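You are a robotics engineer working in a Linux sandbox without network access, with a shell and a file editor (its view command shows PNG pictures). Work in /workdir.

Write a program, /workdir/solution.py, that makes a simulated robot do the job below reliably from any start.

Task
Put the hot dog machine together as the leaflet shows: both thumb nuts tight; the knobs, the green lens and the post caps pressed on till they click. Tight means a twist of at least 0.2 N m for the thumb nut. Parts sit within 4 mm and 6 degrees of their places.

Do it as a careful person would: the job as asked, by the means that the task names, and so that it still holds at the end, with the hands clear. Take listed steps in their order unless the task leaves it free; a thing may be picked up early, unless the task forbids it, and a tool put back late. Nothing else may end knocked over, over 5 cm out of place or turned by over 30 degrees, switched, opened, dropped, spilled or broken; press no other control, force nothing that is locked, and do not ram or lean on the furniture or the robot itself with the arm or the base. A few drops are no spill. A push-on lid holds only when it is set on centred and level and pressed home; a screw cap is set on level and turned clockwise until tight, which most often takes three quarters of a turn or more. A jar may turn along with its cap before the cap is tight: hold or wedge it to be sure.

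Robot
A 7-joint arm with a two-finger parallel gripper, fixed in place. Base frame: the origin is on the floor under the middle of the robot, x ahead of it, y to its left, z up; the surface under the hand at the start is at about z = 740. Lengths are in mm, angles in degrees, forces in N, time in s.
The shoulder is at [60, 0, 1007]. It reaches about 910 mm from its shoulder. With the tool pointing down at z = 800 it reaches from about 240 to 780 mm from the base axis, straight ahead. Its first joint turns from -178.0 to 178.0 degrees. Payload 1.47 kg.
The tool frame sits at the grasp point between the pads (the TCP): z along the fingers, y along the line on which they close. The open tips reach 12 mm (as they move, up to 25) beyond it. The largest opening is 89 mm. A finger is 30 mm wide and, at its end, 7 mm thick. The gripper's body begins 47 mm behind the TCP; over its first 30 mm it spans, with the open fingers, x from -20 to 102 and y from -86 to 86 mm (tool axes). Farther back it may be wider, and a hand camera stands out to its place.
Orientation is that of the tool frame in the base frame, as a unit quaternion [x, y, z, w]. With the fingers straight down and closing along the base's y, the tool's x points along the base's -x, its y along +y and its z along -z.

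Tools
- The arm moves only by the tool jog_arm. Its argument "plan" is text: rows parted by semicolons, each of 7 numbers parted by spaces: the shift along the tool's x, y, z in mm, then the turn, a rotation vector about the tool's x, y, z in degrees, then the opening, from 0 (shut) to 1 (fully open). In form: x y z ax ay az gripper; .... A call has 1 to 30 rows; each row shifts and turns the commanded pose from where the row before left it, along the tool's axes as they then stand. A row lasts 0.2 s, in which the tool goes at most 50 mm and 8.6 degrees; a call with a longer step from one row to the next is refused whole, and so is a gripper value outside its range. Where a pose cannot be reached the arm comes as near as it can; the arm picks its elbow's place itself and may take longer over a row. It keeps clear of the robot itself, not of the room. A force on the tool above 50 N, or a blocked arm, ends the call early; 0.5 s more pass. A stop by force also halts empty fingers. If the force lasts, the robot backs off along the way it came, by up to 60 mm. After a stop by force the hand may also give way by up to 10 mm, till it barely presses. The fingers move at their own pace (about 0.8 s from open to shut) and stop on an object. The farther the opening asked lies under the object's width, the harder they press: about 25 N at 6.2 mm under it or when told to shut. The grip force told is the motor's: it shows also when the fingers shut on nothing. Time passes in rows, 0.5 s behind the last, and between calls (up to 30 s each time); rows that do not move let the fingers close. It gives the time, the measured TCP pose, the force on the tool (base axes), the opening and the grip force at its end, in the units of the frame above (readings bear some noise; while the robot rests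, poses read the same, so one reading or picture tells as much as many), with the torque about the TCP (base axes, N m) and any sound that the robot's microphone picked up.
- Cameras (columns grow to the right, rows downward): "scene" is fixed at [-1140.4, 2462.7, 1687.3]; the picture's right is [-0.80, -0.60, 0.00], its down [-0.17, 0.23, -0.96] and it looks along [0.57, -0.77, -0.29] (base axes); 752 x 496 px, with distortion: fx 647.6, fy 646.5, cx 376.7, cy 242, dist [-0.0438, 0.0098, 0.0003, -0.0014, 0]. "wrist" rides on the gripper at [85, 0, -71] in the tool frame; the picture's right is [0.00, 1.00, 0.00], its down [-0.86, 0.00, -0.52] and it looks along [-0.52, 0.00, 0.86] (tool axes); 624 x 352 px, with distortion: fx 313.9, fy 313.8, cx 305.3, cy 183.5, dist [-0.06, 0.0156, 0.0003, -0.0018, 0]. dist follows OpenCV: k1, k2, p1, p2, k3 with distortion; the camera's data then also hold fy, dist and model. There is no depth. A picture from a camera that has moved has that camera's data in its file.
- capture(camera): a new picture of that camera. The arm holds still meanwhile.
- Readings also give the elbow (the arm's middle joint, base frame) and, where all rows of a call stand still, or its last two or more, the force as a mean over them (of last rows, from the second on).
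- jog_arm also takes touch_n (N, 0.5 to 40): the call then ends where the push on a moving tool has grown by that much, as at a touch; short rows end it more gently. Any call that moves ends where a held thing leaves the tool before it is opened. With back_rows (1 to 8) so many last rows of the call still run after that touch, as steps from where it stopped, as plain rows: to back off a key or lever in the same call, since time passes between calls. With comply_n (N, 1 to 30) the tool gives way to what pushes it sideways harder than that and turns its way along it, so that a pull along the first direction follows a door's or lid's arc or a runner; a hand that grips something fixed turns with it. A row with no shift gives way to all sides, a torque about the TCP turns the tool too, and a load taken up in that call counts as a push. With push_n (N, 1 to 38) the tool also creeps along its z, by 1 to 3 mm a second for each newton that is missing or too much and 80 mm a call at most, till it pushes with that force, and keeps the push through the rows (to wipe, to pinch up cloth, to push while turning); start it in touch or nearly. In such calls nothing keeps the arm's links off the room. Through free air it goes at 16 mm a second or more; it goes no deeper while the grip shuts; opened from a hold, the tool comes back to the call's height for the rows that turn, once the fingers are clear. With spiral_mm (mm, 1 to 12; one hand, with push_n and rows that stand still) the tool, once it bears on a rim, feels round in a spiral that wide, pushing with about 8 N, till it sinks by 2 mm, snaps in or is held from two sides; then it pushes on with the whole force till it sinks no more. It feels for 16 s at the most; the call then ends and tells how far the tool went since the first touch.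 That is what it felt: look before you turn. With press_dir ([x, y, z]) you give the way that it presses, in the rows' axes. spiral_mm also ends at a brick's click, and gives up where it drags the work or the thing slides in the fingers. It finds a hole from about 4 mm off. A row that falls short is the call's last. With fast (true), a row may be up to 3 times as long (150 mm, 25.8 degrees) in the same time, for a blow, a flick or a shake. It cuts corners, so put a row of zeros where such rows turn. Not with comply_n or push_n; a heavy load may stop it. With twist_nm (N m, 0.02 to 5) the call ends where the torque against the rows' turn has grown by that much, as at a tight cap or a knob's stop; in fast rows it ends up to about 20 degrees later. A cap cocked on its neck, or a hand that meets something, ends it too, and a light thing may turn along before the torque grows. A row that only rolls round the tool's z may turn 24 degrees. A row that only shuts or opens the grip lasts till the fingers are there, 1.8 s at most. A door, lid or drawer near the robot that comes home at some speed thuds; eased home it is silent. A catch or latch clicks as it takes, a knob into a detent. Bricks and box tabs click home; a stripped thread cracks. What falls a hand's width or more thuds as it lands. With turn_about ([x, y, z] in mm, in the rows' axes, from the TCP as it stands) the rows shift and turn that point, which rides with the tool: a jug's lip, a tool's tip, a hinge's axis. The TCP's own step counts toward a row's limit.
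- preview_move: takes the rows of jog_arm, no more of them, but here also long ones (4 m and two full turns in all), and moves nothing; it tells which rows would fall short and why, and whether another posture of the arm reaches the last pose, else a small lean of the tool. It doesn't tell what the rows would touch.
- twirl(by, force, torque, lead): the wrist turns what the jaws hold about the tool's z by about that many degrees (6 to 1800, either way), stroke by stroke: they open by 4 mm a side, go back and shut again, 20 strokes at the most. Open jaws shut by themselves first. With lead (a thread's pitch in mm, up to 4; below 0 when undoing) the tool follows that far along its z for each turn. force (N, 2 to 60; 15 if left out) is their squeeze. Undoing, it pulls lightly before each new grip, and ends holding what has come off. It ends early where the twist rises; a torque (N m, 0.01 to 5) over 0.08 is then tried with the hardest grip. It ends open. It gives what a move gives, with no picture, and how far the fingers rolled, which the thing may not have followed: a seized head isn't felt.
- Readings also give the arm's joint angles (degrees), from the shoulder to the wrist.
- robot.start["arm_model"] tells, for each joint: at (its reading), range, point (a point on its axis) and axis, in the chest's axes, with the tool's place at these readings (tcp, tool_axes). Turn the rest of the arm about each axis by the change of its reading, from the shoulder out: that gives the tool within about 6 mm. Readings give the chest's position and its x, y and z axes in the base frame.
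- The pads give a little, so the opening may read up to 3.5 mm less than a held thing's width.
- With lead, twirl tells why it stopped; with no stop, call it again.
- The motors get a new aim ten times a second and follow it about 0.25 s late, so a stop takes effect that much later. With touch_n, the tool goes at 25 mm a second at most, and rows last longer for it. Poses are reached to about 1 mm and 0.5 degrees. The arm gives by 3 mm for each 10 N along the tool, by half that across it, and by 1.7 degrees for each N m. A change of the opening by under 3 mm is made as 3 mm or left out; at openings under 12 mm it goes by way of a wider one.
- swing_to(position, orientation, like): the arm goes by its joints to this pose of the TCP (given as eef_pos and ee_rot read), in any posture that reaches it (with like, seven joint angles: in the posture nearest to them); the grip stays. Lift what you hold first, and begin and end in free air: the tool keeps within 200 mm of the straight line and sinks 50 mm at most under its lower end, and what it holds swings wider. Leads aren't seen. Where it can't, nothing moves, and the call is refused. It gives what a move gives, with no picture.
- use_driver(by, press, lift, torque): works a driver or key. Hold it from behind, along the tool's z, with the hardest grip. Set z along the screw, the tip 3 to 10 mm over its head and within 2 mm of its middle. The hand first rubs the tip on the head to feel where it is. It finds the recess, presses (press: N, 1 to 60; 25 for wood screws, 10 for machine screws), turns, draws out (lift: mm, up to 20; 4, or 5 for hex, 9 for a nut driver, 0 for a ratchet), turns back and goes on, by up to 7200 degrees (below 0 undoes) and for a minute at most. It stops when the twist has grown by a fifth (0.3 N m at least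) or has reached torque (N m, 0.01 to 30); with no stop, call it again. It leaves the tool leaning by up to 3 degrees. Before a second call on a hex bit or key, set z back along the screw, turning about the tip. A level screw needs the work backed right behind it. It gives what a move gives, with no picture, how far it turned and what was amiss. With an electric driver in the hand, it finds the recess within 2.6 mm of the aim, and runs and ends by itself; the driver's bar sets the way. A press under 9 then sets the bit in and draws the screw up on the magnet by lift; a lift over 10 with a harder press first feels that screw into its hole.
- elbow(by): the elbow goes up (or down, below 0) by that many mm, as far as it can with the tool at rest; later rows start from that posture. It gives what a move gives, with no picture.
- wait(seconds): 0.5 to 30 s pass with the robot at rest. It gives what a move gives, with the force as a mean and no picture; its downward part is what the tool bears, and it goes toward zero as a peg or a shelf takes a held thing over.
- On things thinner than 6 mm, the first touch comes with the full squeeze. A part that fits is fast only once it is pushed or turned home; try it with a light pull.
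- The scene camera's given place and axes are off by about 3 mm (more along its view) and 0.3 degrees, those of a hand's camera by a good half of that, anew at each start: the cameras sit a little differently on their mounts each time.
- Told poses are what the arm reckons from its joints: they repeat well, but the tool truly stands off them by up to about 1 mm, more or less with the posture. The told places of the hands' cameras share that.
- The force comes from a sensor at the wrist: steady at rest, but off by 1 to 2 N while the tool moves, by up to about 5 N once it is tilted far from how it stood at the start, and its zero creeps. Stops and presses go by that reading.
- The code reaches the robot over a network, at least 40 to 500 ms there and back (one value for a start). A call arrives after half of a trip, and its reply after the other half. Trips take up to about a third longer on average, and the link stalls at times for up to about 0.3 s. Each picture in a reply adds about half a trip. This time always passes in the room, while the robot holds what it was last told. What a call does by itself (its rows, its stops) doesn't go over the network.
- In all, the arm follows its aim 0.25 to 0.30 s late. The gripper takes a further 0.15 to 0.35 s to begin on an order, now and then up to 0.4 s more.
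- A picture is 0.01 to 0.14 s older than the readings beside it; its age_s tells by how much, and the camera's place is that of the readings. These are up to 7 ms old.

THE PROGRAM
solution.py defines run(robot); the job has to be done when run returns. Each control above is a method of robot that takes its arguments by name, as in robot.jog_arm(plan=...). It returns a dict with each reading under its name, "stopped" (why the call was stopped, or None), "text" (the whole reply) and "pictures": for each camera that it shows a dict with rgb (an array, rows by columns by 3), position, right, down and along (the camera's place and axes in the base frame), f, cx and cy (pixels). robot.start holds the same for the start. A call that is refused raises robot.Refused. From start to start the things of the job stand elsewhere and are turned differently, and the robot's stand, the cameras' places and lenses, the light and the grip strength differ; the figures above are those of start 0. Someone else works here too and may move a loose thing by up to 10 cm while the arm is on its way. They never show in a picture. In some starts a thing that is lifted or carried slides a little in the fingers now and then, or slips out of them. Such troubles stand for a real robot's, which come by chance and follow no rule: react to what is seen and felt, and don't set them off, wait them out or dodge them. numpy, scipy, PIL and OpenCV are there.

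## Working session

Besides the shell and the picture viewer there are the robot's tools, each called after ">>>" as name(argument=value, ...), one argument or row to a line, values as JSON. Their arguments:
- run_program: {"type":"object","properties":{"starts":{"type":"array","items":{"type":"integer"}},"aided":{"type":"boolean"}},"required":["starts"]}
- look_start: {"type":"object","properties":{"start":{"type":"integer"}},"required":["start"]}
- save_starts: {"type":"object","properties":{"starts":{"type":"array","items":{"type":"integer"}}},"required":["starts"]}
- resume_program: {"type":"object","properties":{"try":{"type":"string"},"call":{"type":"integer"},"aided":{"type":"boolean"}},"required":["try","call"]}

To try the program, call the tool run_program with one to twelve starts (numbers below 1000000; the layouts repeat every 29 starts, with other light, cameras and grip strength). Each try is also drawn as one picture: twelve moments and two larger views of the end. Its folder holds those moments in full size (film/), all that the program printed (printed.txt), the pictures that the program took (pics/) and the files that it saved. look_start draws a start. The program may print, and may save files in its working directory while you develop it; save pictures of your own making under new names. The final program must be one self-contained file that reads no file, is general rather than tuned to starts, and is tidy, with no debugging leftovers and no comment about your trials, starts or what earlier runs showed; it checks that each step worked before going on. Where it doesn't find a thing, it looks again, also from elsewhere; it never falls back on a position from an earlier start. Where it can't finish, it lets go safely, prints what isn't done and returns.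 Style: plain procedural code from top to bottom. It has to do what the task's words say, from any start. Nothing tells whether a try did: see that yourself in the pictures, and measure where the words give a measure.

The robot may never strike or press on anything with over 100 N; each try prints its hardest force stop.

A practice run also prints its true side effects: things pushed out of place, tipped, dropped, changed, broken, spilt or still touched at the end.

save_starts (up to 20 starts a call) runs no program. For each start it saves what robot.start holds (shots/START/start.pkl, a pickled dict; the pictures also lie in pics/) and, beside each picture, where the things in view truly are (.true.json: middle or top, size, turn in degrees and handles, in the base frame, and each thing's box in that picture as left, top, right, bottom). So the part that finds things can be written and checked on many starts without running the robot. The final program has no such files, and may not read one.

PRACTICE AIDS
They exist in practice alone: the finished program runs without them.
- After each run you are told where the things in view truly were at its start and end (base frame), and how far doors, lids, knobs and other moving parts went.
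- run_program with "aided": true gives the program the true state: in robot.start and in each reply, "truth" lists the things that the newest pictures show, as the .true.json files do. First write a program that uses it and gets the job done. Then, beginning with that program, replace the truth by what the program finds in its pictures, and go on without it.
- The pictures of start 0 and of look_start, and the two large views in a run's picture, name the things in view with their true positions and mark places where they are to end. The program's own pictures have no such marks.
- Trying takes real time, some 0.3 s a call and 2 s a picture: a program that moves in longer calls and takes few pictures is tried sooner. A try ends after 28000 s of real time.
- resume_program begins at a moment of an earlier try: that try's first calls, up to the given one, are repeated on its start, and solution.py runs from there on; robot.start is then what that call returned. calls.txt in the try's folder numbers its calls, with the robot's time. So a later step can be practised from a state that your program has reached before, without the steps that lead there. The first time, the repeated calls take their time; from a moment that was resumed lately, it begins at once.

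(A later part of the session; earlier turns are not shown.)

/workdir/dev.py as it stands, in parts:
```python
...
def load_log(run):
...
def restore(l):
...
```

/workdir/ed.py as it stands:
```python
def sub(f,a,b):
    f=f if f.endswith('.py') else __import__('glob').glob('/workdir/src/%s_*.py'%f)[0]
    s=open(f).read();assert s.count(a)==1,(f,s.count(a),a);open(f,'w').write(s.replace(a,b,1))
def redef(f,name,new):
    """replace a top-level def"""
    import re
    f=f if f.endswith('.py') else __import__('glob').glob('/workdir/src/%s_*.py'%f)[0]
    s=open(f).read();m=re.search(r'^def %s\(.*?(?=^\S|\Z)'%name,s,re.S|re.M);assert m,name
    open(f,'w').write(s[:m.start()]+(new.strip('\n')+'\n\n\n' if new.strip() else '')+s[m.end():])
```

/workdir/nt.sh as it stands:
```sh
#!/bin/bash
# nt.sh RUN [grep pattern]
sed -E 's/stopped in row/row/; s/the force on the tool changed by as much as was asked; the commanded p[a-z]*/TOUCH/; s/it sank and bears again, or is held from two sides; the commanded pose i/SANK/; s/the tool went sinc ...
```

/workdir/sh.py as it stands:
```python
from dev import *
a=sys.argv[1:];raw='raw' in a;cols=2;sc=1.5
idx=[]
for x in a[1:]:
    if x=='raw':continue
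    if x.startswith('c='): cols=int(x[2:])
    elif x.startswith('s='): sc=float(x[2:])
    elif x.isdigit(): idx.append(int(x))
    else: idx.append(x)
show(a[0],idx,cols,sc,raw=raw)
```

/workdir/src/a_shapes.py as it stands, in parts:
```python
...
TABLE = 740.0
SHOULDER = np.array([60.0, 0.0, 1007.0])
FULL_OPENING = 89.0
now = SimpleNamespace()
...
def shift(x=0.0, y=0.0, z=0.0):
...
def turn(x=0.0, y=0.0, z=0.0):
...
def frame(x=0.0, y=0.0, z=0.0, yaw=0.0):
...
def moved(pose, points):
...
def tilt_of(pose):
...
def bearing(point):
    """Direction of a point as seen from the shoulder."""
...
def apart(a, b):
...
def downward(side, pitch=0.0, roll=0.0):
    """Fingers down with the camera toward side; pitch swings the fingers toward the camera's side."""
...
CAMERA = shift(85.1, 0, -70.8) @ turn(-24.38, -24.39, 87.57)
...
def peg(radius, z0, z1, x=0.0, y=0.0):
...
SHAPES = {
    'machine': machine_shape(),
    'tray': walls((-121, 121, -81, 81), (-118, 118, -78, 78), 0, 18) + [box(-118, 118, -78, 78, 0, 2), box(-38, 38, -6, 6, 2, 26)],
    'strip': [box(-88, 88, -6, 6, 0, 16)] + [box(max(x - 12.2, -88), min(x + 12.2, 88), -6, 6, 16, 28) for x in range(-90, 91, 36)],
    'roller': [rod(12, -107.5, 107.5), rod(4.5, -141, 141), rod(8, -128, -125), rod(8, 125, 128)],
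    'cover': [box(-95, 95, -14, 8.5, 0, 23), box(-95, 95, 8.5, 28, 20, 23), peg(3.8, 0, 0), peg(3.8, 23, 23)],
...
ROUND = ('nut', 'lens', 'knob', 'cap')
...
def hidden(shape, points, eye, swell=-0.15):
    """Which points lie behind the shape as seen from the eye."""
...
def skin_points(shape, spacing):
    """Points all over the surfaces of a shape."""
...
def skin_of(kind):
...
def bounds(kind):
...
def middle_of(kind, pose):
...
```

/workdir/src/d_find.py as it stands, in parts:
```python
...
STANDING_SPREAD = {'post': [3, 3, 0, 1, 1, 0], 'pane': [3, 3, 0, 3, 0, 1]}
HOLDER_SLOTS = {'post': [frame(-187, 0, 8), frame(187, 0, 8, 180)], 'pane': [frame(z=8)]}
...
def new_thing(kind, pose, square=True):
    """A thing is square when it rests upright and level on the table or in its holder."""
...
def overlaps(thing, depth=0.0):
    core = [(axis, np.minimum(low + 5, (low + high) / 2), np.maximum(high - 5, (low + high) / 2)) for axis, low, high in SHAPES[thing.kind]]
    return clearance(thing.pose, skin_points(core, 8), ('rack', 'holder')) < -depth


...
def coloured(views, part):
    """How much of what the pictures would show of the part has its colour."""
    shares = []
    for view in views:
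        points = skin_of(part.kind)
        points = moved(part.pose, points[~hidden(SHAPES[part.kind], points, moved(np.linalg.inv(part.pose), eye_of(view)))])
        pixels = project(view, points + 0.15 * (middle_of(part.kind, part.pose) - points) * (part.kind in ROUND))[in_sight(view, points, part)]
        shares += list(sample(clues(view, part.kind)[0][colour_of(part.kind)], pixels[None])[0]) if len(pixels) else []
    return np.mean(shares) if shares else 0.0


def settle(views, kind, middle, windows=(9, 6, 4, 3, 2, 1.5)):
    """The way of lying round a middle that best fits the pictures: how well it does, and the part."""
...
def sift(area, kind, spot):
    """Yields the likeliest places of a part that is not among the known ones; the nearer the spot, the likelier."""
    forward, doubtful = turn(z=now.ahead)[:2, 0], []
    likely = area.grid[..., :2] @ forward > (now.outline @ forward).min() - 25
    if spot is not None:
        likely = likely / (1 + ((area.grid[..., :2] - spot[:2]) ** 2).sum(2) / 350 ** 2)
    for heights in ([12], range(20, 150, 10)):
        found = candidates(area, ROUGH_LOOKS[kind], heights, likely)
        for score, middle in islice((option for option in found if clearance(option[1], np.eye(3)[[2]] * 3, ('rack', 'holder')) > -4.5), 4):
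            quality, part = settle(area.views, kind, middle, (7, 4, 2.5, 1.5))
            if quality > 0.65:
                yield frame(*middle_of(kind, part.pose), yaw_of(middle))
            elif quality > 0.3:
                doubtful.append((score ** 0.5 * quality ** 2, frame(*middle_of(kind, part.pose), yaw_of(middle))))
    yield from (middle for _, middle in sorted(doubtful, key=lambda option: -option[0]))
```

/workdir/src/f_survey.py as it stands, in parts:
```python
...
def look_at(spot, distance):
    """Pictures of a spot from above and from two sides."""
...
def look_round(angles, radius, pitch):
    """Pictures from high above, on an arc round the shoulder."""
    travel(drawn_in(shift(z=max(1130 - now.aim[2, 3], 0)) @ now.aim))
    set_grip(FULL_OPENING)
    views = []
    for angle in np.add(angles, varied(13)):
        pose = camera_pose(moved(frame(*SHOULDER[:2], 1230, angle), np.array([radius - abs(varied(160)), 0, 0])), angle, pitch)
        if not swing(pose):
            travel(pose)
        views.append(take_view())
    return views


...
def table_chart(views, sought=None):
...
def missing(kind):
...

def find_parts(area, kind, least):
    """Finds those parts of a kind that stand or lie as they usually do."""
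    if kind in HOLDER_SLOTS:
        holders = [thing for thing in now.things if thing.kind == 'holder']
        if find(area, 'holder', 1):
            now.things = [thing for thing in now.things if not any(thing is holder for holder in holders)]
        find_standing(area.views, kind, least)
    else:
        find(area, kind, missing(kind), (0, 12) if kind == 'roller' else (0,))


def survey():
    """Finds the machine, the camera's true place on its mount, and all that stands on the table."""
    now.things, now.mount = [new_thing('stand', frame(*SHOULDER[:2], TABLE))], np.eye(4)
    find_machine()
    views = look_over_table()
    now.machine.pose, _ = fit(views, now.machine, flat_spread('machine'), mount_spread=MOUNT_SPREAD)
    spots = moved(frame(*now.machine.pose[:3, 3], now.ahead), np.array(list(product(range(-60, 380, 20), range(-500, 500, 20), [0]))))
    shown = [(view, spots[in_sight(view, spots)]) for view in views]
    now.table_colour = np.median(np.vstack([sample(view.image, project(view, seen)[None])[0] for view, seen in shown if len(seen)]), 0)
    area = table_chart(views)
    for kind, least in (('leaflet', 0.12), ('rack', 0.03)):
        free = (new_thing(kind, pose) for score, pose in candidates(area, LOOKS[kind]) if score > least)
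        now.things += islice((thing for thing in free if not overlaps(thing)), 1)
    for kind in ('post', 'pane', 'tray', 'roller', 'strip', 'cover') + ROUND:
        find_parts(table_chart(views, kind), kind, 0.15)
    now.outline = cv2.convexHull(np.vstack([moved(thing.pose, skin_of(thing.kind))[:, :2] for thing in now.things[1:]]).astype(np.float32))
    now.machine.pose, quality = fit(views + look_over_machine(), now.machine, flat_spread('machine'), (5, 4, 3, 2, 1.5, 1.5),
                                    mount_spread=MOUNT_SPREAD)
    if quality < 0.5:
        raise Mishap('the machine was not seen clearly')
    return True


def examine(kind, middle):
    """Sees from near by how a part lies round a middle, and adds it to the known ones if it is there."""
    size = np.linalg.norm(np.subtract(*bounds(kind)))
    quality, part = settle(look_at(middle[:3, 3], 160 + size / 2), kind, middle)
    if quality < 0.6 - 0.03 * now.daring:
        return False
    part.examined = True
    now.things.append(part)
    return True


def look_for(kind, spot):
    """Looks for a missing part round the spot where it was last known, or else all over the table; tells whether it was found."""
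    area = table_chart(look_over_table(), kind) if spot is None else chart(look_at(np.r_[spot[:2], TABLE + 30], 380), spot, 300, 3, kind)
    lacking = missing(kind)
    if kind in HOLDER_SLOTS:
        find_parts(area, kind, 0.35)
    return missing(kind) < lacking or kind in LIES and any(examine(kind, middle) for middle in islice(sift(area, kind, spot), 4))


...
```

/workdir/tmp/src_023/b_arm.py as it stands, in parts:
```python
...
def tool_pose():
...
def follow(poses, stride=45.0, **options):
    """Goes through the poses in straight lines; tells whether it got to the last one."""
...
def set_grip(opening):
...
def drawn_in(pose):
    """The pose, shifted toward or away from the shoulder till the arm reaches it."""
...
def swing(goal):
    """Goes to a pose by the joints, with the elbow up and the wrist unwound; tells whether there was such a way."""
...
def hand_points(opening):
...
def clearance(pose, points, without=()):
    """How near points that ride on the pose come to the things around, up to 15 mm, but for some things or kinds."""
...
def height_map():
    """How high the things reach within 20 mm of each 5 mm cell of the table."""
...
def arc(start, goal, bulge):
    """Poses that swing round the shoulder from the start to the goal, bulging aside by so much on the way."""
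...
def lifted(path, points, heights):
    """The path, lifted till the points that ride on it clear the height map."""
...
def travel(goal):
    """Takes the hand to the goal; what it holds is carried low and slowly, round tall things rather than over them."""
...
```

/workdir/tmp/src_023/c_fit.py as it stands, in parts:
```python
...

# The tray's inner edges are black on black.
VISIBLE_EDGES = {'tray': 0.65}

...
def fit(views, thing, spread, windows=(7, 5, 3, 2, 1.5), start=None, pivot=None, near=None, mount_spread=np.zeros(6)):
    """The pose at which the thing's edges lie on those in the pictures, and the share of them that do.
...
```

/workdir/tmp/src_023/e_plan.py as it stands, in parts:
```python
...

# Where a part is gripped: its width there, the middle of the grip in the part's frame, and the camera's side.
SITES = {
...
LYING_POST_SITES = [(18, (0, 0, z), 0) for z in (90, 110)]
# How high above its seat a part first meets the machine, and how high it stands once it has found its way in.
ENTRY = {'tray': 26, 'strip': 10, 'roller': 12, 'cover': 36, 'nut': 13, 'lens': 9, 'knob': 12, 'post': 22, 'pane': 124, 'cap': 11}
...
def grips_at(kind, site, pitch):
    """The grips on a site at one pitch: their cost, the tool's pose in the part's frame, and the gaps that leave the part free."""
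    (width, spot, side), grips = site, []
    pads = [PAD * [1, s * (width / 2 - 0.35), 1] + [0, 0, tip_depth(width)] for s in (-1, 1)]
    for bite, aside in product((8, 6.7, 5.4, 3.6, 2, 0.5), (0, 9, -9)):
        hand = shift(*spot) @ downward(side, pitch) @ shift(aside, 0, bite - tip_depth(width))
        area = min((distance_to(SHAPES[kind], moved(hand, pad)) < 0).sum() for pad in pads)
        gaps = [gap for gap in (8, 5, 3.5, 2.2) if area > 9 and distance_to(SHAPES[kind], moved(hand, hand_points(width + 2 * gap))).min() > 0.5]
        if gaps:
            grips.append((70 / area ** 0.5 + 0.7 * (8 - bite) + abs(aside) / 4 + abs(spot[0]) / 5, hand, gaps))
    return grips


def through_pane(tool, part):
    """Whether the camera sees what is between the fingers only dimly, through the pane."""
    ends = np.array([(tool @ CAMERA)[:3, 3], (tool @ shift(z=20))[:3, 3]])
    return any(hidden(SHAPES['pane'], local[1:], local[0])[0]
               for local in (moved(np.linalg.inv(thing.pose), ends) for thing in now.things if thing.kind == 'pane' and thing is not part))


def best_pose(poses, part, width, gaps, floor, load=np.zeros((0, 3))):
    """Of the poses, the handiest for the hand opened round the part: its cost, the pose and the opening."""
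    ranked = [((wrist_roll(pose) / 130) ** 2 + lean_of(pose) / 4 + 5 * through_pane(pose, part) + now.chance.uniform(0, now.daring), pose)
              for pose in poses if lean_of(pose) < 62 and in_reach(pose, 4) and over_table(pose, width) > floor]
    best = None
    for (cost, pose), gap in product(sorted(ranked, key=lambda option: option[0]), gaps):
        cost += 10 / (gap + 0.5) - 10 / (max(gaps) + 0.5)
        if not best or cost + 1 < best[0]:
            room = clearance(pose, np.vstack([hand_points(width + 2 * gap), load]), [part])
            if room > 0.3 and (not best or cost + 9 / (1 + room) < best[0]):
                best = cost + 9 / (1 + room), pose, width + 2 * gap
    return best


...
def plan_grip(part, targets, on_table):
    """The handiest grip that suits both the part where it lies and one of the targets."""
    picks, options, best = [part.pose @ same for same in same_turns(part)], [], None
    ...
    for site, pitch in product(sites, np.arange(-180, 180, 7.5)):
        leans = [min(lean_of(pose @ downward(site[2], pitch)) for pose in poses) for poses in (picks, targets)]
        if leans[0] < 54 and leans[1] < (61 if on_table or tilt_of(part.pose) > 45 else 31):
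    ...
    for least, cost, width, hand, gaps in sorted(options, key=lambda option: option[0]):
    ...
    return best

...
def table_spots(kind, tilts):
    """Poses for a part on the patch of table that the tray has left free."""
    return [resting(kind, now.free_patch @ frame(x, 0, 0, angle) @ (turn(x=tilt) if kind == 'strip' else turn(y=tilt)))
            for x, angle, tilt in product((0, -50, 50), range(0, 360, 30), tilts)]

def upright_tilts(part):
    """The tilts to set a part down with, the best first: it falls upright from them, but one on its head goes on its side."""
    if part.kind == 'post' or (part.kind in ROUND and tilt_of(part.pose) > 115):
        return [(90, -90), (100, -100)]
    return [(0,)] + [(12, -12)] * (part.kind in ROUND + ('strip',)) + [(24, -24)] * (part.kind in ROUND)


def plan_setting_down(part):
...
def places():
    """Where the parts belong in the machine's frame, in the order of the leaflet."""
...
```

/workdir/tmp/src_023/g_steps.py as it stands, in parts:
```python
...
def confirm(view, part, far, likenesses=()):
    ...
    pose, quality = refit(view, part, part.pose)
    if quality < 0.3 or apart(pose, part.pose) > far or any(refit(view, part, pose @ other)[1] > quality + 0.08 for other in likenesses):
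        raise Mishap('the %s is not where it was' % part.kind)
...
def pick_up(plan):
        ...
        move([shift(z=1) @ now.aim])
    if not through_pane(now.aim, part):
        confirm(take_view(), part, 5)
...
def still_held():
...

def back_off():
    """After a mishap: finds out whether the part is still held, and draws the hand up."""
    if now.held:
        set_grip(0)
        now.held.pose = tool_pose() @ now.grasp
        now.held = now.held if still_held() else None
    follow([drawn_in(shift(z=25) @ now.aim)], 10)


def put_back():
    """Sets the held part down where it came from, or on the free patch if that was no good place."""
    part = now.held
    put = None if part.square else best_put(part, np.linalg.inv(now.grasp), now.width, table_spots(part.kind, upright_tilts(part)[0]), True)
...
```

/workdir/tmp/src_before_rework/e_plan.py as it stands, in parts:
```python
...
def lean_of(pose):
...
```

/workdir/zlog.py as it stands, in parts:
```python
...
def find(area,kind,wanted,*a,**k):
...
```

```bash
cd /workdir && export OMP_NUM_THREADS=1 && grep -hE "fit (find_standing|refit) (post|pane)" runs/02[23]_*/notes.txt | awk '{k=$4" "$5; q=$NF; a[k]=a[k]" "substr(q,2)} END{for(k in a) print k": "a[k]}' | cut -c1-900; echo; ./nt.sh 024_start2 "post|DROP" | awk '$1>=1438 && $1<1560' | head -30; python3 sh.py 024_start2 379 380 405 406 raw s=1 c=2
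```

```text
refit post:  0.82 0.90 0.81 0.84 0.81 0.87 0.77 0.84 0.80 0.73 0.74 0.87 0.84 0.93 0.88 0.86 0.81 0.83 0.83 0.84 0.79 0.77 0.96 0.96 0.94 0.91 0.72 0.69 0.85 0.89 0.96 0.94
refit pane:  0.82 0.48 0.99 0.85 0.99 0.94 0.47 0.72 0.75 0.57
find_standing post:  0.72 0.77 0.47 0.36 0.79 0.74 0.36 0.57 0.62 0.71 0.39 0.32 0.82 0.81 0.34 0.35 0.68 0.70 0.31 0.39 0.24 0.29 0.00 0.26 0.66 0.59 0.32 0.35
find_standing pane:  0.65 0.18 0.63 0.33 0.84 0.25 0.85 0.26 0.60 0.27 0.57 0.26

1438 3788 == post at [608. 110. 748.] cost 9.6 open 34 roll -94 -115 lean 0 0 fit_part
1443 3799 fit refit post v380 [-0.1 1.2 0. 0.1 0.3 0. ] q0.82
1447 3804 fit refit post v381 [-1.6 -0.2 0. 0. 0.6 -0. ] q0.86
1450 3808 @@ DROP post step 2/24 [596. 123. 772.]
1463 3832 fit find_standing post v384 [-1.7 1.5 0. 0.2 -0.1 -0. ] q0.60
1463 3832 fit find_standing post v384 [ 0.4 0.5 0. 0.1 -0.4 -0. ] q0.50
1463 3832 fit find_standing post v384 [-1.5 -0.9 0. 0.1 0.5 -0. ] q0.21
1463 3832 fit find_standing post v384 [-1. 0.1 0. 0.1 -0.1 -0. ] q0.46
1463 3832 == post at [ 662. -258. 748.] cost 10.4 open 34 roll 121 -115 lean 0 0 fit_part
1468 3847 fit refit post v385 [-1. -1.1 0. -0.2 -0.2 -0. ] q0.82
1472 3852 fit refit post v386 [-0.3 -0.5 0. 0. 0.3 0. ] q0.82
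1486 3886 fit view_post post v387 [-0.1 -0.1 0. -0. -0. -0. ] q0.94
1486 3886 == post at [609. 111. 748.] cost 9.6 open 34 roll -94 123 lean 0 0 fit_part
1488 3891 fit refit post v388 [ 0.9 -0.1 0. -0.7 -0.4 -0. ] q0.39
1492 3895 fit refit post v389 [-0.3 -0.8 0. -1. 0.5 -0. ] q0.33
1494 3899 !! MISHAP the fingers missed the post tool [609. 112. 895.] open 34.0
1504 3919 fit find_standing post v392 [ 1.4 2.3 0. 0.4 0. -0. ] q0.47
1504 3919 fit find_standing post v392 [ 0.4 1.1 0. 1.1 0.3 -0. ] q0.38
1504 3919 fit find_standing post v392 [ 0.1 -0.7 0. -0.2 -0. -0. ] q0.68
1504 3919 fit find_standing post v392 [-0.6 0. 0. 0.1 -0.1 0. ] q0.49
1504 3919 == post at [ 658. -257. 748.] cost 11.4 open 34 roll 121 123 lean 0 0 fit_part
1509 3934 fit refit post v393 [-0.7 -0.8 0. 0.8 0.1 -0. ] q0.18
1509 3934 !! MISHAP the post is not where it was tool [ 660. -257. 955.] open 49.9
1519 3950 fit find_standing post v396 [-1.1 -4. 0. -1.8 0.6 -0. ] q0.29
1519 3950 fit find_standing post v396 [ 2. -1.5 0. 2.3 0.2 -0. ] q0.43
1519 3950 fit find_standing post v396 [ 0.6 -0.7 0. -0.1 -0.1 -0. ] q1.00
1519 3950 fit find_standing post v396 [ 0. -0. 0. 0. 0. -0.] q0.00
1519 3950 == post at [607. 110. 748.] cost 10.2 open 34 roll 87 -57 lean 2 0 fit_part
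1524 3964 fit refit post v397 [-3.2 3.4 0. 1.5 0.7 0. ] q0.28
1524 3964 !! MISHAP the post is not where it was tool [599. 108. 955.] open 49.9
```

View /workdir/tmp/a.png

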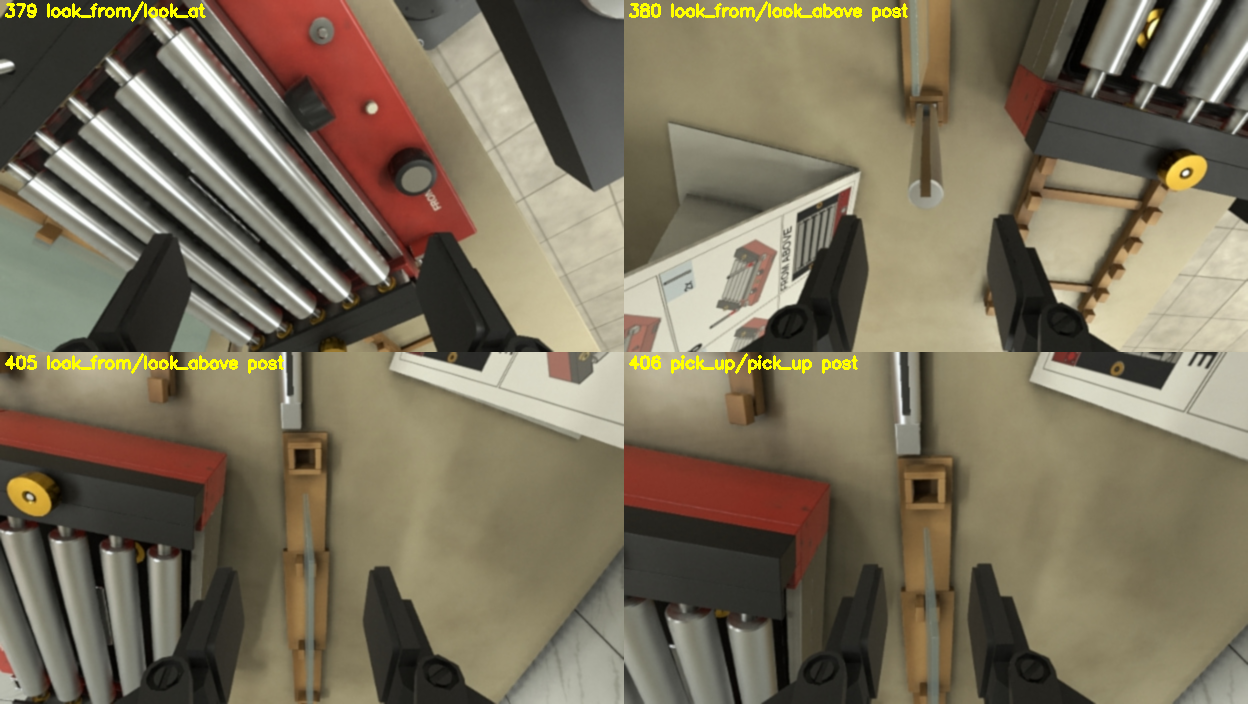

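```bash
cd /workdir && export OMP_NUM_THREADS=1 && python3 - <<'E'
from ed import *
sub('d',"""        points = skin_of(part.kind)
        points = moved(part.pose, points[~hidden""","""        points = skin_of(part.kind)
        points = points[points[:, 2] > 149] * [0.7, 0.7, 1] + [0, 0, 0.2] if part.kind == 'post' and tilt_of(part.pose) < 20 else points
        points = moved(part.pose, points[~hidden""")
sub('d','''    """How much of what the pictures would show of the part has its colour."""''','''    """How much of what the pictures would show of the part has its colour; a standing post shows it only on its top."""''')
E
cat > t42.py <<'E'
from dev import *
def test(L,idx,name):
    vs=[restore(L[i]) for i in idx];restore(L[idx[-1]+1]);post=[t for t in now.things if t.kind=='post']
    now.things=[t for t in now.things if t.kind!='post'];out=[]
    poses = [thing.pose @ slot for thing in now.things if thing.kind == 'holder' for slot in HOLDER_SLOTS['post']]
    for pose in poses + [now.machine.pose @ place for other, place in places() if other == 'post']:
        t=new_thing('post',pose);t.pose,q=fit(vs,t,STANDING_SPREAD['post']);out.append('q%.2f c%.2f'%(q,coloured(vs,t)))
    print(name,idx[0],' | '.join(out))
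for run in '022_start1 022_start16 022_start24 022_start5 023_start0 023_start19 023_start23 023_start3 023_start8 024_start2 024_start6 024_start7 024_start9'.split():
    L=load_log(run);test(L,[i for i,l in enumerate(L[:16]) if 'look_over_table' in l['tag']],run)
L=load_log('024_start2')
for i in (382,390,394): test(L,[i,i+1,i+2],'re')
E
python3 t42.py
```

```text
022_start1 2 q0.70 c0.73 | q0.71 c0.81 | q0.33 c0.33 | q0.42 c0.00
022_start16 2 q0.73 c0.76 | q0.72 c0.84 | q0.37 c0.47 | q0.33 c0.85
022_start24 2 q0.55 c0.82 | q0.62 c0.57 | q0.50 c0.56 | q0.39 c0.62
022_start5 2 q0.68 c0.80 | q0.71 c0.82 | q0.36 c0.00 | q0.37 c0.40
023_start0 2 q0.72 c0.61 | q0.77 c0.85 | q0.47 c1.00 | q0.36 c0.53
023_start19 2 q0.78 c0.83 | q0.74 c0.79 | q0.32 c0.50 | q0.58 c0.97
023_start23 2 q0.60 c0.84 | q0.71 c0.86 | q0.37 c0.40 | q0.30 c0.69
023_start3 2 q0.81 c0.85 | q0.81 c0.80 | q0.36 c0.00 | q0.37 c0.00
023_start8 2 q0.64 c0.78 | q0.58 c0.66 | q0.31 c0.39 | q0.36 c0.84
024_start2 2 q0.73 c0.84 | q0.74 c0.74 | q0.36 c0.00 | q0.34 c0.00
024_start6 2 q0.75 c0.76 | q0.73 c0.53 | q0.43 c0.00 | q0.35 c0.00
024_start7 2 q0.77 c0.85 | q0.72 c0.79 | q0.42 c0.44 | q0.39 c0.53
024_start9 2 q0.76 c0.83 | q0.82 c0.73 | q0.34 c0.50 | q0.34 c0.51
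re 382 q0.63 c0.00 | q0.49 c0.00 | q0.22 c0.00 | q0.44 c0.00
re 390 q0.45 c0.00 | q0.39 c0.00 | q0.72 c0.00 | q0.42 c0.00
re 394 q0.29 c0.00 | q0.44 c0.00 | q0.89 c0.00 | q0.00 c0.00
```

```bash
cd /workdir && python3 - <<'E'
import glob,re,collections
R=collections.defaultdict(list)
for f in sorted(glob.glob('runs/02[234]*/notes.txt')):
    L=open(f).read().split('\n')
    for i,l in enumerate(L):
        m=re.search(r'examine (\w+) .* (v\d+) (True|False).* q([\d.]+)',l)
        if m: R[m.group(1),'truth' in L[i+1]].append((float(m.group(4)),f[7]+'s'+f.split('start')[1].split('/')[0]+m.group(2)))
for k in sorted(R):
    r=sorted(R[k],reverse=not k[1]);print(k,len(r),' '.join('%.2f:%s'%a for a in r[:7]))
E
```

```text
('cover', False) 3 0.11:4s6v372 0.05:4s6v348 0.00:4s6v351
('cover', True) 34 0.37:2s3v88 0.41:2s3v131 0.41:4s6v369 0.44:2s3v77 0.45:4s6v345 0.48:2s3v99 0.53:2s3v80
('knob', False) 95 0.71:3s3v150 0.66:3s8v232 0.54:3s19v153 0.47:3s3v171 0.47:3s3v165 0.47:3s3v114 0.44:3s3v234
('knob', True) 30 0.33:4s2v344 0.33:4s2v359 0.34:4s2v301 0.36:4s2v283 0.37:4s2v304 0.37:4s2v377 0.61:4s9v321
('lens', False) 5 0.87:3s8v46 0.86:3s8v53 0.83:4s6v464 0.75:4s6v472 0.68:4s6v480
('lens', True) 12 0.63:2s5v145 0.73:2s5v105 0.73:2s5v113 0.74:2s5v129 0.77:2s5v81 0.77:2s5v97 0.78:2s5v65
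('nut', False) 8 0.98:4s6v416 0.94:4s6v410 0.92:4s6v428 0.91:4s6v454 0.90:4s6v422 0.82:4s6v436 0.80:4s6v444
('nut', True) 23 0.00:4s2v151 0.24:4s2v124 0.31:4s2v130 0.42:4s2v148 0.45:4s2v127 0.49:4s2v142 0.52:4s2v121
('post', False) 6 0.44:4s6v603 0.36:4s6v606 0.28:4s6v609 0.24:4s6v612 0.17:4s9v397 0.06:4s9v400
('post', True) 1 0.82:3s5v82
('roller', False) 49 0.45:4s9v235 0.41:4s9v199 0.41:4s6v208 0.40:4s9v220 0.39:4s9v154 0.38:4s9v151 0.38:4s9v130
('roller', True) 25 0.16:4s6v184 0.20:4s6v253 0.20:4s6v286 0.24:4s6v166 0.29:4s6v292 0.32:4s9v223 0.35:4s9v148
('strip', False) 1 0.00:2s0v70
('strip', True) 20 0.33:2s0v55 0.39:2s0v58 0.40:2s0v73 0.59:2s0v47 0.60:2s0v29 0.60:2s0v37 0.75:2s24v31
('tray', False) 8 0.28:4s6v77 0.25:4s7v62 0.22:4s6v41 0.20:4s6v65 0.19:4s7v41 0.16:4s7v77 0.15:4s7v65
('tray', True) 3 1.11:4s2v23 1.11:4s2v31 1.15:4s9v23
```

```bash
cd /workdir && export OMP_NUM_THREADS=1 && cat ex.py; python3 ex.py 024_start2 knob 283 324 -76 812 0 50
```

```text
"""ex.py RUN kind idx x y z yaw: replays settle on three views, prints options"""
from dev import *
L=load_log(sys.argv[1]);kind=sys.argv[2];i=int(sys.argv[3]);V=[restore(L[j]) for j in (i,i+1,i+2)];x,y,z,a=map(float,sys.argv[4:8])
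t0=time.time();q,p=settle(V,kind,frame(x,y,z,a));print('q %.2f'%q,'%.1fs'%(time.time()-t0))
if p: print(middle_of(kind,p.pose),'yaw %.0f tilt %.0f'%(yaw_of(p.pose),tilt_of(p.pose)),'col %.2f'%coloured(V,p),'fit %.2f'%fit(V,p,[1,1,0,0,0,0],(1.5,))[1])
print([(t['centre'],t['yaw'],t['tilt']) for t in V[1].truth or [] if KIND.get(t['name'])==kind])
if len(sys.argv)>8:
    ims=[];h=int(sys.argv[8]);sc=max(1,round(230/h))
    for tt in ([],[p] if p else []):
        for v in V:
            c=project(v,np.array([[x,y,z]]))[0].round().astype(int);im=np.pad(overlay(v,tt,sc),((h*sc,)*2,(h*sc,)*2,(0,0)));ims.append(im[c[1]*sc:(c[1]+2*h)*sc,c[0]*sc:(c[0]+2*h)*sc])
    mont(ims,3,'/workdir/tmp/a.png',1,['']*6)
q 0.50 5.0s
[325.09 -75.83 812.43] yaw 45 tilt 87 col 0.78 fit 0.50
[([324.0, -76.0, 812.0], -95.0, 90)]
```

View /workdir/tmp/a.png

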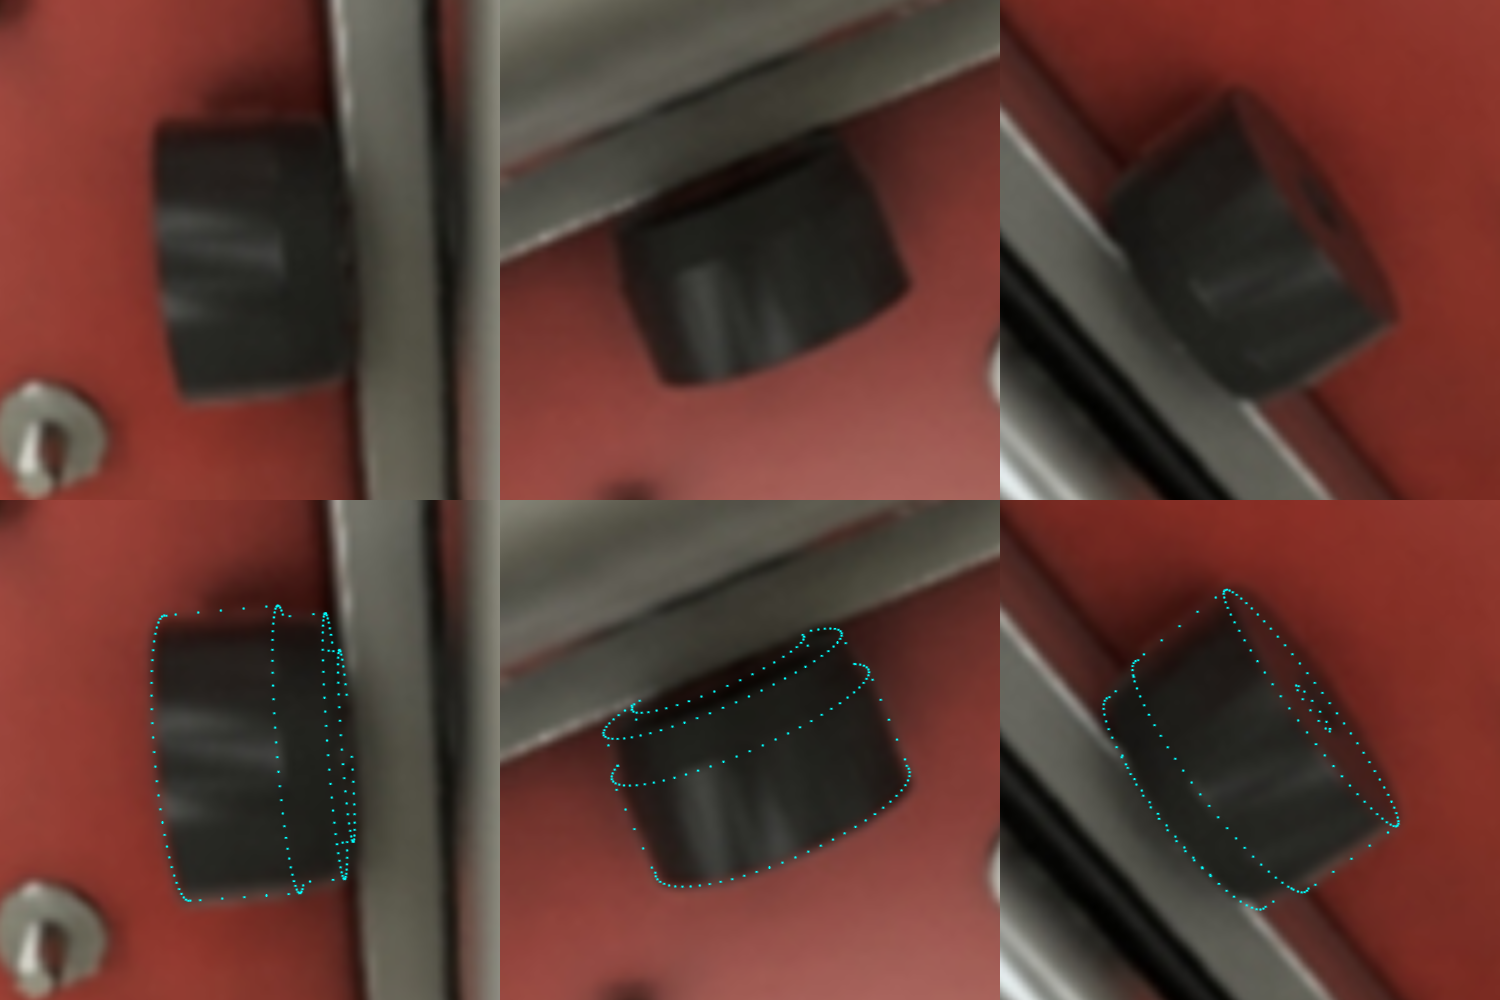

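```bash
cd /workdir && export OMP_NUM_THREADS=1 && cat > t43.py <<'E'
from dev import *
C=[]
def case(run,idx,pose=None,mid=None):
    L=load_log(run);V=[restore(L[j]) for j in idx];th=[t for t in now.things if not(t.kind=='knob' and not t.done)]
    if pose is None:
        if mid is None:
            tip=(V[-1].tool@shift(z=18))[:3,3];pose=min((t for t in now.things if t.kind=='knob'),key=lambda t:np.linalg.norm(t.pose[:3,3]-tip)).pose
        else: now.things=th;pose=settle(V,'knob',frame(*mid))[1].pose
    C.append((V,th,now.mount,pose))
case('024_start2',(283,284,285),mid=(324,-76,812));case('024_start6',(498,499,500),mid=tuple(l for l in [t['centre'] for t in load_log('024_start6')[499]['truth'] if t['name']=='heat knob'] if l[2]>0)[0])
case('024_start2',(322,323,324),mid=(731,-263,750));case('024_start2',(326,));case('024_start2',(333,))
for run in ('023_start0','022_start16'):
    L=load_log(run);i=[i for i,l in enumerate(L) if l['tag']=='pick_up/pick_up knob'][0];case(run,(i,));case(run,(i-1,))
def score(shape):
    SHAPES['knob']=shape;out=[]
    for V,th,m,pose in C:
        now.things,now.mount=th,m;sq=tilt_of(pose)<1
        out.append(fit(V,new_thing('knob',pose),[2,2,0,0,0,0] if sq else [2,2,2,4,4,4],(4,2,1.5),pivot=shift(*middle_of('knob',pose)))[1])
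    return np.array(out)
print('now',score(SHAPES['knob']))
best=[16.5,1,15.3,18.7,11.2,20]
mk=lambda p:[peg(p[0],0,p[1]),peg(p[2],0.5,p[3]),peg(p[4],5,p[5]),peg(3.3,0,0)]
bs=score(mk(best));print(best,bs)
for rnd in range(2):
  for i,d in ((0,.3),(1,1),(2,.3),(3,.5),(4,.3),(5,.4)):
    for s in (1,-1):
        while True:
            p=list(best);p[i]=round(p[i]+s*d,2)
            if p[1]<0.9: break
            r=score(mk(p))
            if r.mean()+r[0]*.3>bs.mean()+bs[0]*.3: best,bs=p,r
            else: break
  print(best,bs)
E
python3 t43.py
```

```text
now [0.49 0.85 0.77 0.76 0.88 0.81 0.92 0.88 0.91]
[16.5, 1, 15.3, 18.7, 11.2, 20] [0.49 0.82 0.72 0.45 0.83 0.57 0.77 0.65 0.8 ]
[16.8, 1, 15.6, 18.7, 11.2, 20] [0.51 0.78 0.72 0.73 0.83 0.75 0.87 0.79 0.88]
[16.8, 1, 15.6, 18.7, 11.2, 20] [0.51 0.78 0.72 0.73 0.83 0.75 0.87 0.79 0.88]
```

```bash
cd /workdir && export OMP_NUM_THREADS=1 && cp -r src tmp/src_024 && python3 - <<'E'
from ed import *
# undo the top-colour test: standing posts are looked at from near by instead
sub('d',"""        points = points[points[:, 2] > 149] * [0.7, 0.7, 1] + [0, 0, 0.2] if part.kind == 'post' and tilt_of(part.pose) < 20 else points
""","")
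sub('d',"; a standing post shows it only on its top.",".")
sub('c',"""# The tray's inner edges are black on black.
VISIBLE_EDGES = {'tray': 0.65}""","""# The share of edges that can show at all, as some are black on black.
VISIBLE_EDGES = {'tray': 0.65, 'knob': 0.85}""")
# posture
redef('b','go_to','''
def twisted(limit):
    """Whether the elbow has strayed sideways by more than the limit, or the wrist has flipped over."""
    joints = now.reply['joint angles']
    return abs(joints[2]) > limit or abs(joints[4]) > 100 or joints[5] < 0


def straighten():
    """Takes the empty hand high up at a handy distance, and puts the arm into its plainest posture there."""
    pose = frame(*SHOULDER[:2], 1130, bearing(now.aim[:3, 3])) @ shift(460) @ downward(0)
    follow([drawn_in(shift(z=max(1070 - now.aim[2, 3], 0)) @ now.aim)])
    follow(lifted(arc(now.aim, pose, 0), hand_points(FULL_OPENING), height_map()))
    swing(pose)


def go_to(goal):
    """Takes the empty hand to the goal and sets the arm's posture there."""
    if twisted(35):
        straighten()
    travel(goal)
    if twisted(8):
        swing(goal)
''')
redef('g','back_off','''
def back_off():
    """After a mishap: finds out whether the part is still held, and draws the hand up."""
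    stuck = 'out of reach' in now.reply['text']
    if now.held:
        set_grip(0)
        now.held.pose = tool_pose() @ now.grasp
        now.held = now.held if still_held() else None
    follow([drawn_in(shift(z=25) @ now.aim)], 10)
    if stuck and not now.held:
        straighten()
''')
sub('f',"""    travel(drawn_in(shift(z=max(1130 - now.aim[2, 3], 0)) @ now.aim))
""","""    if now.aim[2, 3] < 1100:
        straighten()
""")
# standing parts
redef('f','find_standing','''
def find_standing(kind, least, views=None):
    """Looks for the posts or the pane in their holder and in the machine: in the given pictures, or else from near by."""
    poses = [thing.pose @ slot for thing in now.things if thing.kind == 'holder' for slot in HOLDER_SLOTS[kind]]
    for pose in poses + [now.machine.pose @ place for other, place in places() if other == kind and not views]:
        if missing(kind) and all(other.kind != kind or apart(other.pose, pose) > 20 for other in now.things):
            thing = new_thing(kind, pose)
            now.things.append(thing)
            try:
                top = moved(pose, bounds(kind)[1] * [0, 0, 1])
                thing.pose, quality = fit(views or look_at(top, 200), thing, STANDING_SPREAD[kind], near=None if views else top)
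            finally:
                now.things.pop()
            thing.examined = pose[2, 3] > TABLE + 40
            now.things += [thing] * bool(quality > least)
''')
redef('f','find_parts','''
def find_holder(area):
    """Finds the holder of the posts and the pane, and forgets where it stood before."""
    if find(area, 'holder', 1):
        now.things = [thing for thing in now.things[:-1] if thing.kind != 'holder'] + now.things[-1:]
''')
sub('f',"""    for kind in ('post', 'pane', 'tray', 'roller', 'strip', 'cover') + ROUND:
        find_parts(table_chart(views, kind), kind, 0.15)
""","""    find_holder(area)
    for kind in HOLDER_SLOTS:
        find_standing(kind, 0.15, views)
    for kind in ('tray', 'roller', 'strip', 'cover') + ROUND:
        find(table_chart(views, kind), kind, missing(kind), (0, 12) if kind == 'roller' else (0,))
""")
sub('f',"""        find_parts(area, kind, 0.35)
""","""        find_holder(area)
        find_standing(kind, 0.55)
""")
sub('d',"""    return clearance(thing.pose, skin_points(core, 8), ('rack', 'holder')) < -depth""","""    return clearance(thing.pose, skin_points(core, 8), ('rack', 'holder', *HOLDER_SLOTS) if thing.kind == 'holder' else ('rack', 'holder')) < -depth""")
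sub('f',"0.6 - 0.03 * now.daring","0.6 - 0.035 * now.daring")
sub('d',"elif quality > 0.3:","elif quality > 0.33:")
sub('g',"if quality < 0.3 or apart","if quality < (0.5 if part.kind == 'post' and part.square else 0.3) or apart")
# obscured
redef('e','through_pane','''
def obscured(tool, part):
    """Whether another thing stands between the camera and what is between the fingers."""
    ends = np.array([(tool @ CAMERA)[:3, 3], (tool @ shift(z=20))[:3, 3]])
    for thing in now.things:
        local = moved(np.linalg.inv(thing.pose), ends)
        near = (local.max(0) > bounds(thing.kind)[0]).all() and (local.min(0) < bounds(thing.kind)[1]).all()
        if near and thing is not part and thing.kind not in ('rack', 'holder') and hidden(SHAPES[thing.kind], local[1:], local[0])[0]:
            return True
    return False
''')
sub('e',"5 * through_pane(pose, part)","5 * obscured(pose, part)")
sub('g',"through_pane(now.aim, part)","obscured(now.aim, part)")
E
grep -n "through_pane\|find_parts\|find_standing" -r src zlog.py t38.py | cut -c1-150; cat t33.py | head -40
```

```text
src/f_survey.py:82:def find_standing(kind, least, views=None):
src/f_survey.py:123:        find_standing(kind, 0.15, views)
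src/f_survey.py:151:        find_standing(kind, 0.55)
from dev import *
import sys
# offline planner + travel test over logged surveys
now.chance=np.random.default_rng(0);now.daring=0
for run in sys.argv[1:]:
    L=load_log(run);l=[x for x in L if 'look_above' in x['tag']][0];restore(l)
    for t in now.things: t.square=True;t.examined=False
    now.outline=cv2.convexHull(np.vstack([moved(t.pose,skin_of(t.kind))[:,:2] for t in now.things[1:]]).astype(np.float32))
    now.free_patch=[t for t in now.things if t.kind=='tray'][0].pose;print(run,now.machine.pose[:3,3])
    for kind,place in places():
        t0=time.time();parts=loose(kind)
        if not parts: print(kind,'missing');continue
        p=cheapest(plan_fitting(q,now.machine.pose@place) for q in parts);tag=''
        if not p:
            p=cheapest(map(plan_setting_down,parts));tag='SETDOWN'
            if not p: print(kind,'NO PLAN',[q.pose[:3,3] for q in parts]);parts[0].done=True;continue
            tag+=' lean %.0f cost %.0f'%(lean_of(p.part.pose@p.pick),p.cost);p.part.pose=p.place;p=plan_fitting(p.part,now.machine.pose@place)
        t1=time.time();now.held=p.part;now.grasp=np.linalg.inv(p.hand);now.reply={'opening':p.width,'eef_pos':[0,0,0],'ee_rot':[0,0,0,1]};now.aim=shift(z=16)@p.part.pose@p.pick
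        out=[]
        import dev;dev.move=lambda path,stride=45: out.append(path)
        travel(holding(shift(z=ENTRY[kind]+16)@p.place));P=np.array([q[:3,3] for q in out[0]]);now.held=None
        tip=(p.hand@shift(z=tip_depth(p.width)))[:3,3]
        print('%-6s cost %.0f open %.0f lean %2.0f %2.0f tip'%(kind,p.cost,p.opening,lean_of(p.part.pose@p.pick),lean_of(p.place@p.hand)),tip.round(1),'path %d len %.0f/%.0f top %.0f'%(len(P),np.linalg.norm(np.diff(P[:,:2],axis=0),axis=1).sum(),np.linalg.norm(P[0,:2]-P[-1,:2]),P[:,2].max()-(p.part.pose@p.pick)[2,3]),'t %.1f %.1f'%(t1-t0,time.time()-t1),tag)
        p.part.pose=p.place;p.part.done=True
```

```bash
cd /workdir && export OMP_NUM_THREADS=1 && python3 - <<'E'
from ed import *
redef('f','find_standing','''
def find_standing(kind, least, views=None):
    """Looks for the posts or the pane in their holder and in the machine: in the given pictures, or else from near by."""
    poses = [thing.pose @ slot for thing in now.things if thing.kind == 'holder' for slot in HOLDER_SLOTS[kind]]
    for pose in poses + [now.machine.pose @ place for other, place in places() if other == kind and not views]:
        if missing(kind) and all(other.kind != kind or apart(other.pose, pose) > 20 for other in now.things):
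            thing, top = new_thing(kind, pose), moved(pose, bounds(kind)[1] * [0, 0, 1])
            now.things.append(thing)
            thing.pose, quality = fit(views or look_at(top, 200), thing, STANDING_SPREAD[kind], near=None if views else top)
            thing.examined = not views
            if quality < least:
                now.things.pop()
''')
sub('f',"find_standing(kind, 0.55)","find_standing(kind, 0.5)")
s=open('src/e_plan.py').read()
a=s.index('# Where a part is gripped');b=s.index('# How high above its seat')
s=s[:a]+'''# Where a part is gripped: its width there, the middle of the grip in the part's frame, and how the hand is turned in that frame.
ACROSS, BACK_ACROSS, LENGTHWISE, BY_FACES = (0, 0, 0), (0, 0, 180), (0, 0, 90), (90, 0, 0)
SITES = {
    'tray': [(12, (0, 0, 16), ACROSS)],
    'strip': [(12, (x, 0, 21), ACROSS) for x in (24, -24)],
    'roller': [(24, (x, 0, 0), ACROSS) for x in (0, 25, -25)],
    'cover': [(42, (0, 7, 18), way) for way in (ACROSS, BACK_ACROSS)],
    'nut': [(25.4, (0, 0, 9.2), ACROSS)],
    'lens': [(16, (0, 0, 5.4), ACROSS)],
    'knob': [(33.6, (0, 0, 7.2), ACROSS)],
    'post': [(18, (0, 0, 130), way) for way in (ACROSS, BACK_ACROSS)],
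    'pane': [(4, (0, 0, 92), ACROSS)],
    'cap': [(25, (0, 0, 7.2), ACROSS)],
}
# More sites, which only serve to bring a part into the open or to set it upright.
SPARE_SITES = {
    'strip': [(12, (x, 0, 19), ACROSS) for x in (56, -56)] + [(24.4, (x, 0, 22), LENGTHWISE) for x in (18, -18, 54, -54)]
             + [(28, (x, 0, 14), BY_FACES) for x in (18, -18, 54, -54)],
    'roller': [(24, (x, 0, 0), ACROSS) for x in (50, -50)],
    'cover': [(42, (x, 7, 18), way) for x in (55, -55) for way in (ACROSS, BACK_ACROSS)]
             + [(23, (x, -2.7, 11.5), BY_FACES) for x in (0, 55, -55)] + [(22.5, (x, -2.7, 9), ACROSS) for x in (0, 55, -55)],
    'nut': [(14.4, (0, 0, 7.2), BY_FACES)],
    'lens': [(14, (0, 0, 7), BY_FACES)],
    'knob': [(20, (0, 0, 10), BY_FACES)],
    'cap': [(16.2, (0, 0, 8.1), BY_FACES)],
}
LYING_POST_SITES = [(18, (0, 0, z), ACROSS) for z in (90, 110)]
'''+s[b:]
open('src/e_plan.py','w').write(s)
sub('e',"(width, spot, side), grips = site, []","(width, spot, way), grips = site, []")
sub('e',"shift(*spot) @ downward(side, pitch) @ shift(aside","shift(*spot) @ turn(*way) @ downward(0, pitch) @ shift(aside")
sub('e',"""        leans = [min(lean_of(pose @ downward(site[2], pitch)) for pose in poses) for poses in (picks, targets)]""",
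"""        hand = turn(*site[2]) @ downward(0, pitch)
        leans = [min(lean_of(pose @ hand) for pose in poses) for poses in (picks, targets)]""")
sub('e',"(turn(x=tilt) if kind == 'strip' else turn(y=tilt))","(turn(x=tilt) if kind in ('strip', 'cover') else turn(y=tilt))")
redef('e','upright_tilts','''
def upright_tilts(part):
    """The tilts to set a part down with, the best first: it falls upright from the small ones."""
    if part.kind == 'post' or (part.kind in ROUND and tilt_of(part.pose) > 115):
        return [(90, -90), (100, -100), (180,)][:2 + (part.kind != 'post')]
    return [(0,)] + [(12, -12)] * (part.kind in ROUND + ('strip',)) + [(24, -24)] * (part.kind in ROUND)
''')
E
cat > t44.py <<'E'
# planner on logged odd poses
from dev import *
def case(run,kind,i,mid,yaw=0):
    L=load_log(run);V=[restore(L[j]) for j in (i,i+1,i+2)];now.free_patch=L[i]['patch']
    q,p=settle(V,kind,frame(*mid,yaw));now.things.append(p);return p,q
C=[('024_start2','knob',283,(324,-76,812)),('024_start6','strip',94),('024_start6','cover',303),('024_start6','cover',384),('024_start6','nut',410),('024_start6','knob',498),('024_start7','strip',94),('024_start9','roller',53)]
import re
out=[]
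for c in C:
    if len(c)==3:
        l=[l for l in open('runs/%s/notes.txt'%c[0]) if 'examine %s'%c[1] in l and ' v%d '%c[2] in l][0];m=re.search(r'True \[(.*?)\] yaw (-?\d+)',l)
        c=c+(tuple(map(float,m.group(1).split())),float(m.group(2)))
    p,q=case(*c);print(c[:3],'q%.2f'%q,middle_of(p.kind,p.pose),'tilt %.0f'%tilt_of(p.pose));out.append((c,p,list(now.things),now.free_patch,now.machine))
pickle.dump(out,open('tmp/odd.pkl','wb'))
E
python3 t44.py
```

```text
('024_start2', 'knob', 283) q0.59 [325.09 -75.83 812.43] tilt 87
('024_start6', 'strip', 94) q0.81 [322.46 467.09 746.  ] tilt 90
('024_start6', 'cover', 303) q0.69 [ 482.14 -115.69  865.31] tilt 94
('024_start6', 'cover', 384) q0.99 [ 540.68 -241.91  751.5 ] tilt 180
('024_start6', 'nut', 410) q0.93 [ 565.9  -149.06  747.2 ] tilt 0
('024_start6', 'knob', 498) q0.99 [321.07  21.04 805.21] tilt 178
('024_start7', 'strip', 94) q0.82 [346.57 346.5  746.  ] tilt 90
('024_start9', 'roller', 53) q0.88 [371.54 122.87 751.77] tilt 0
```

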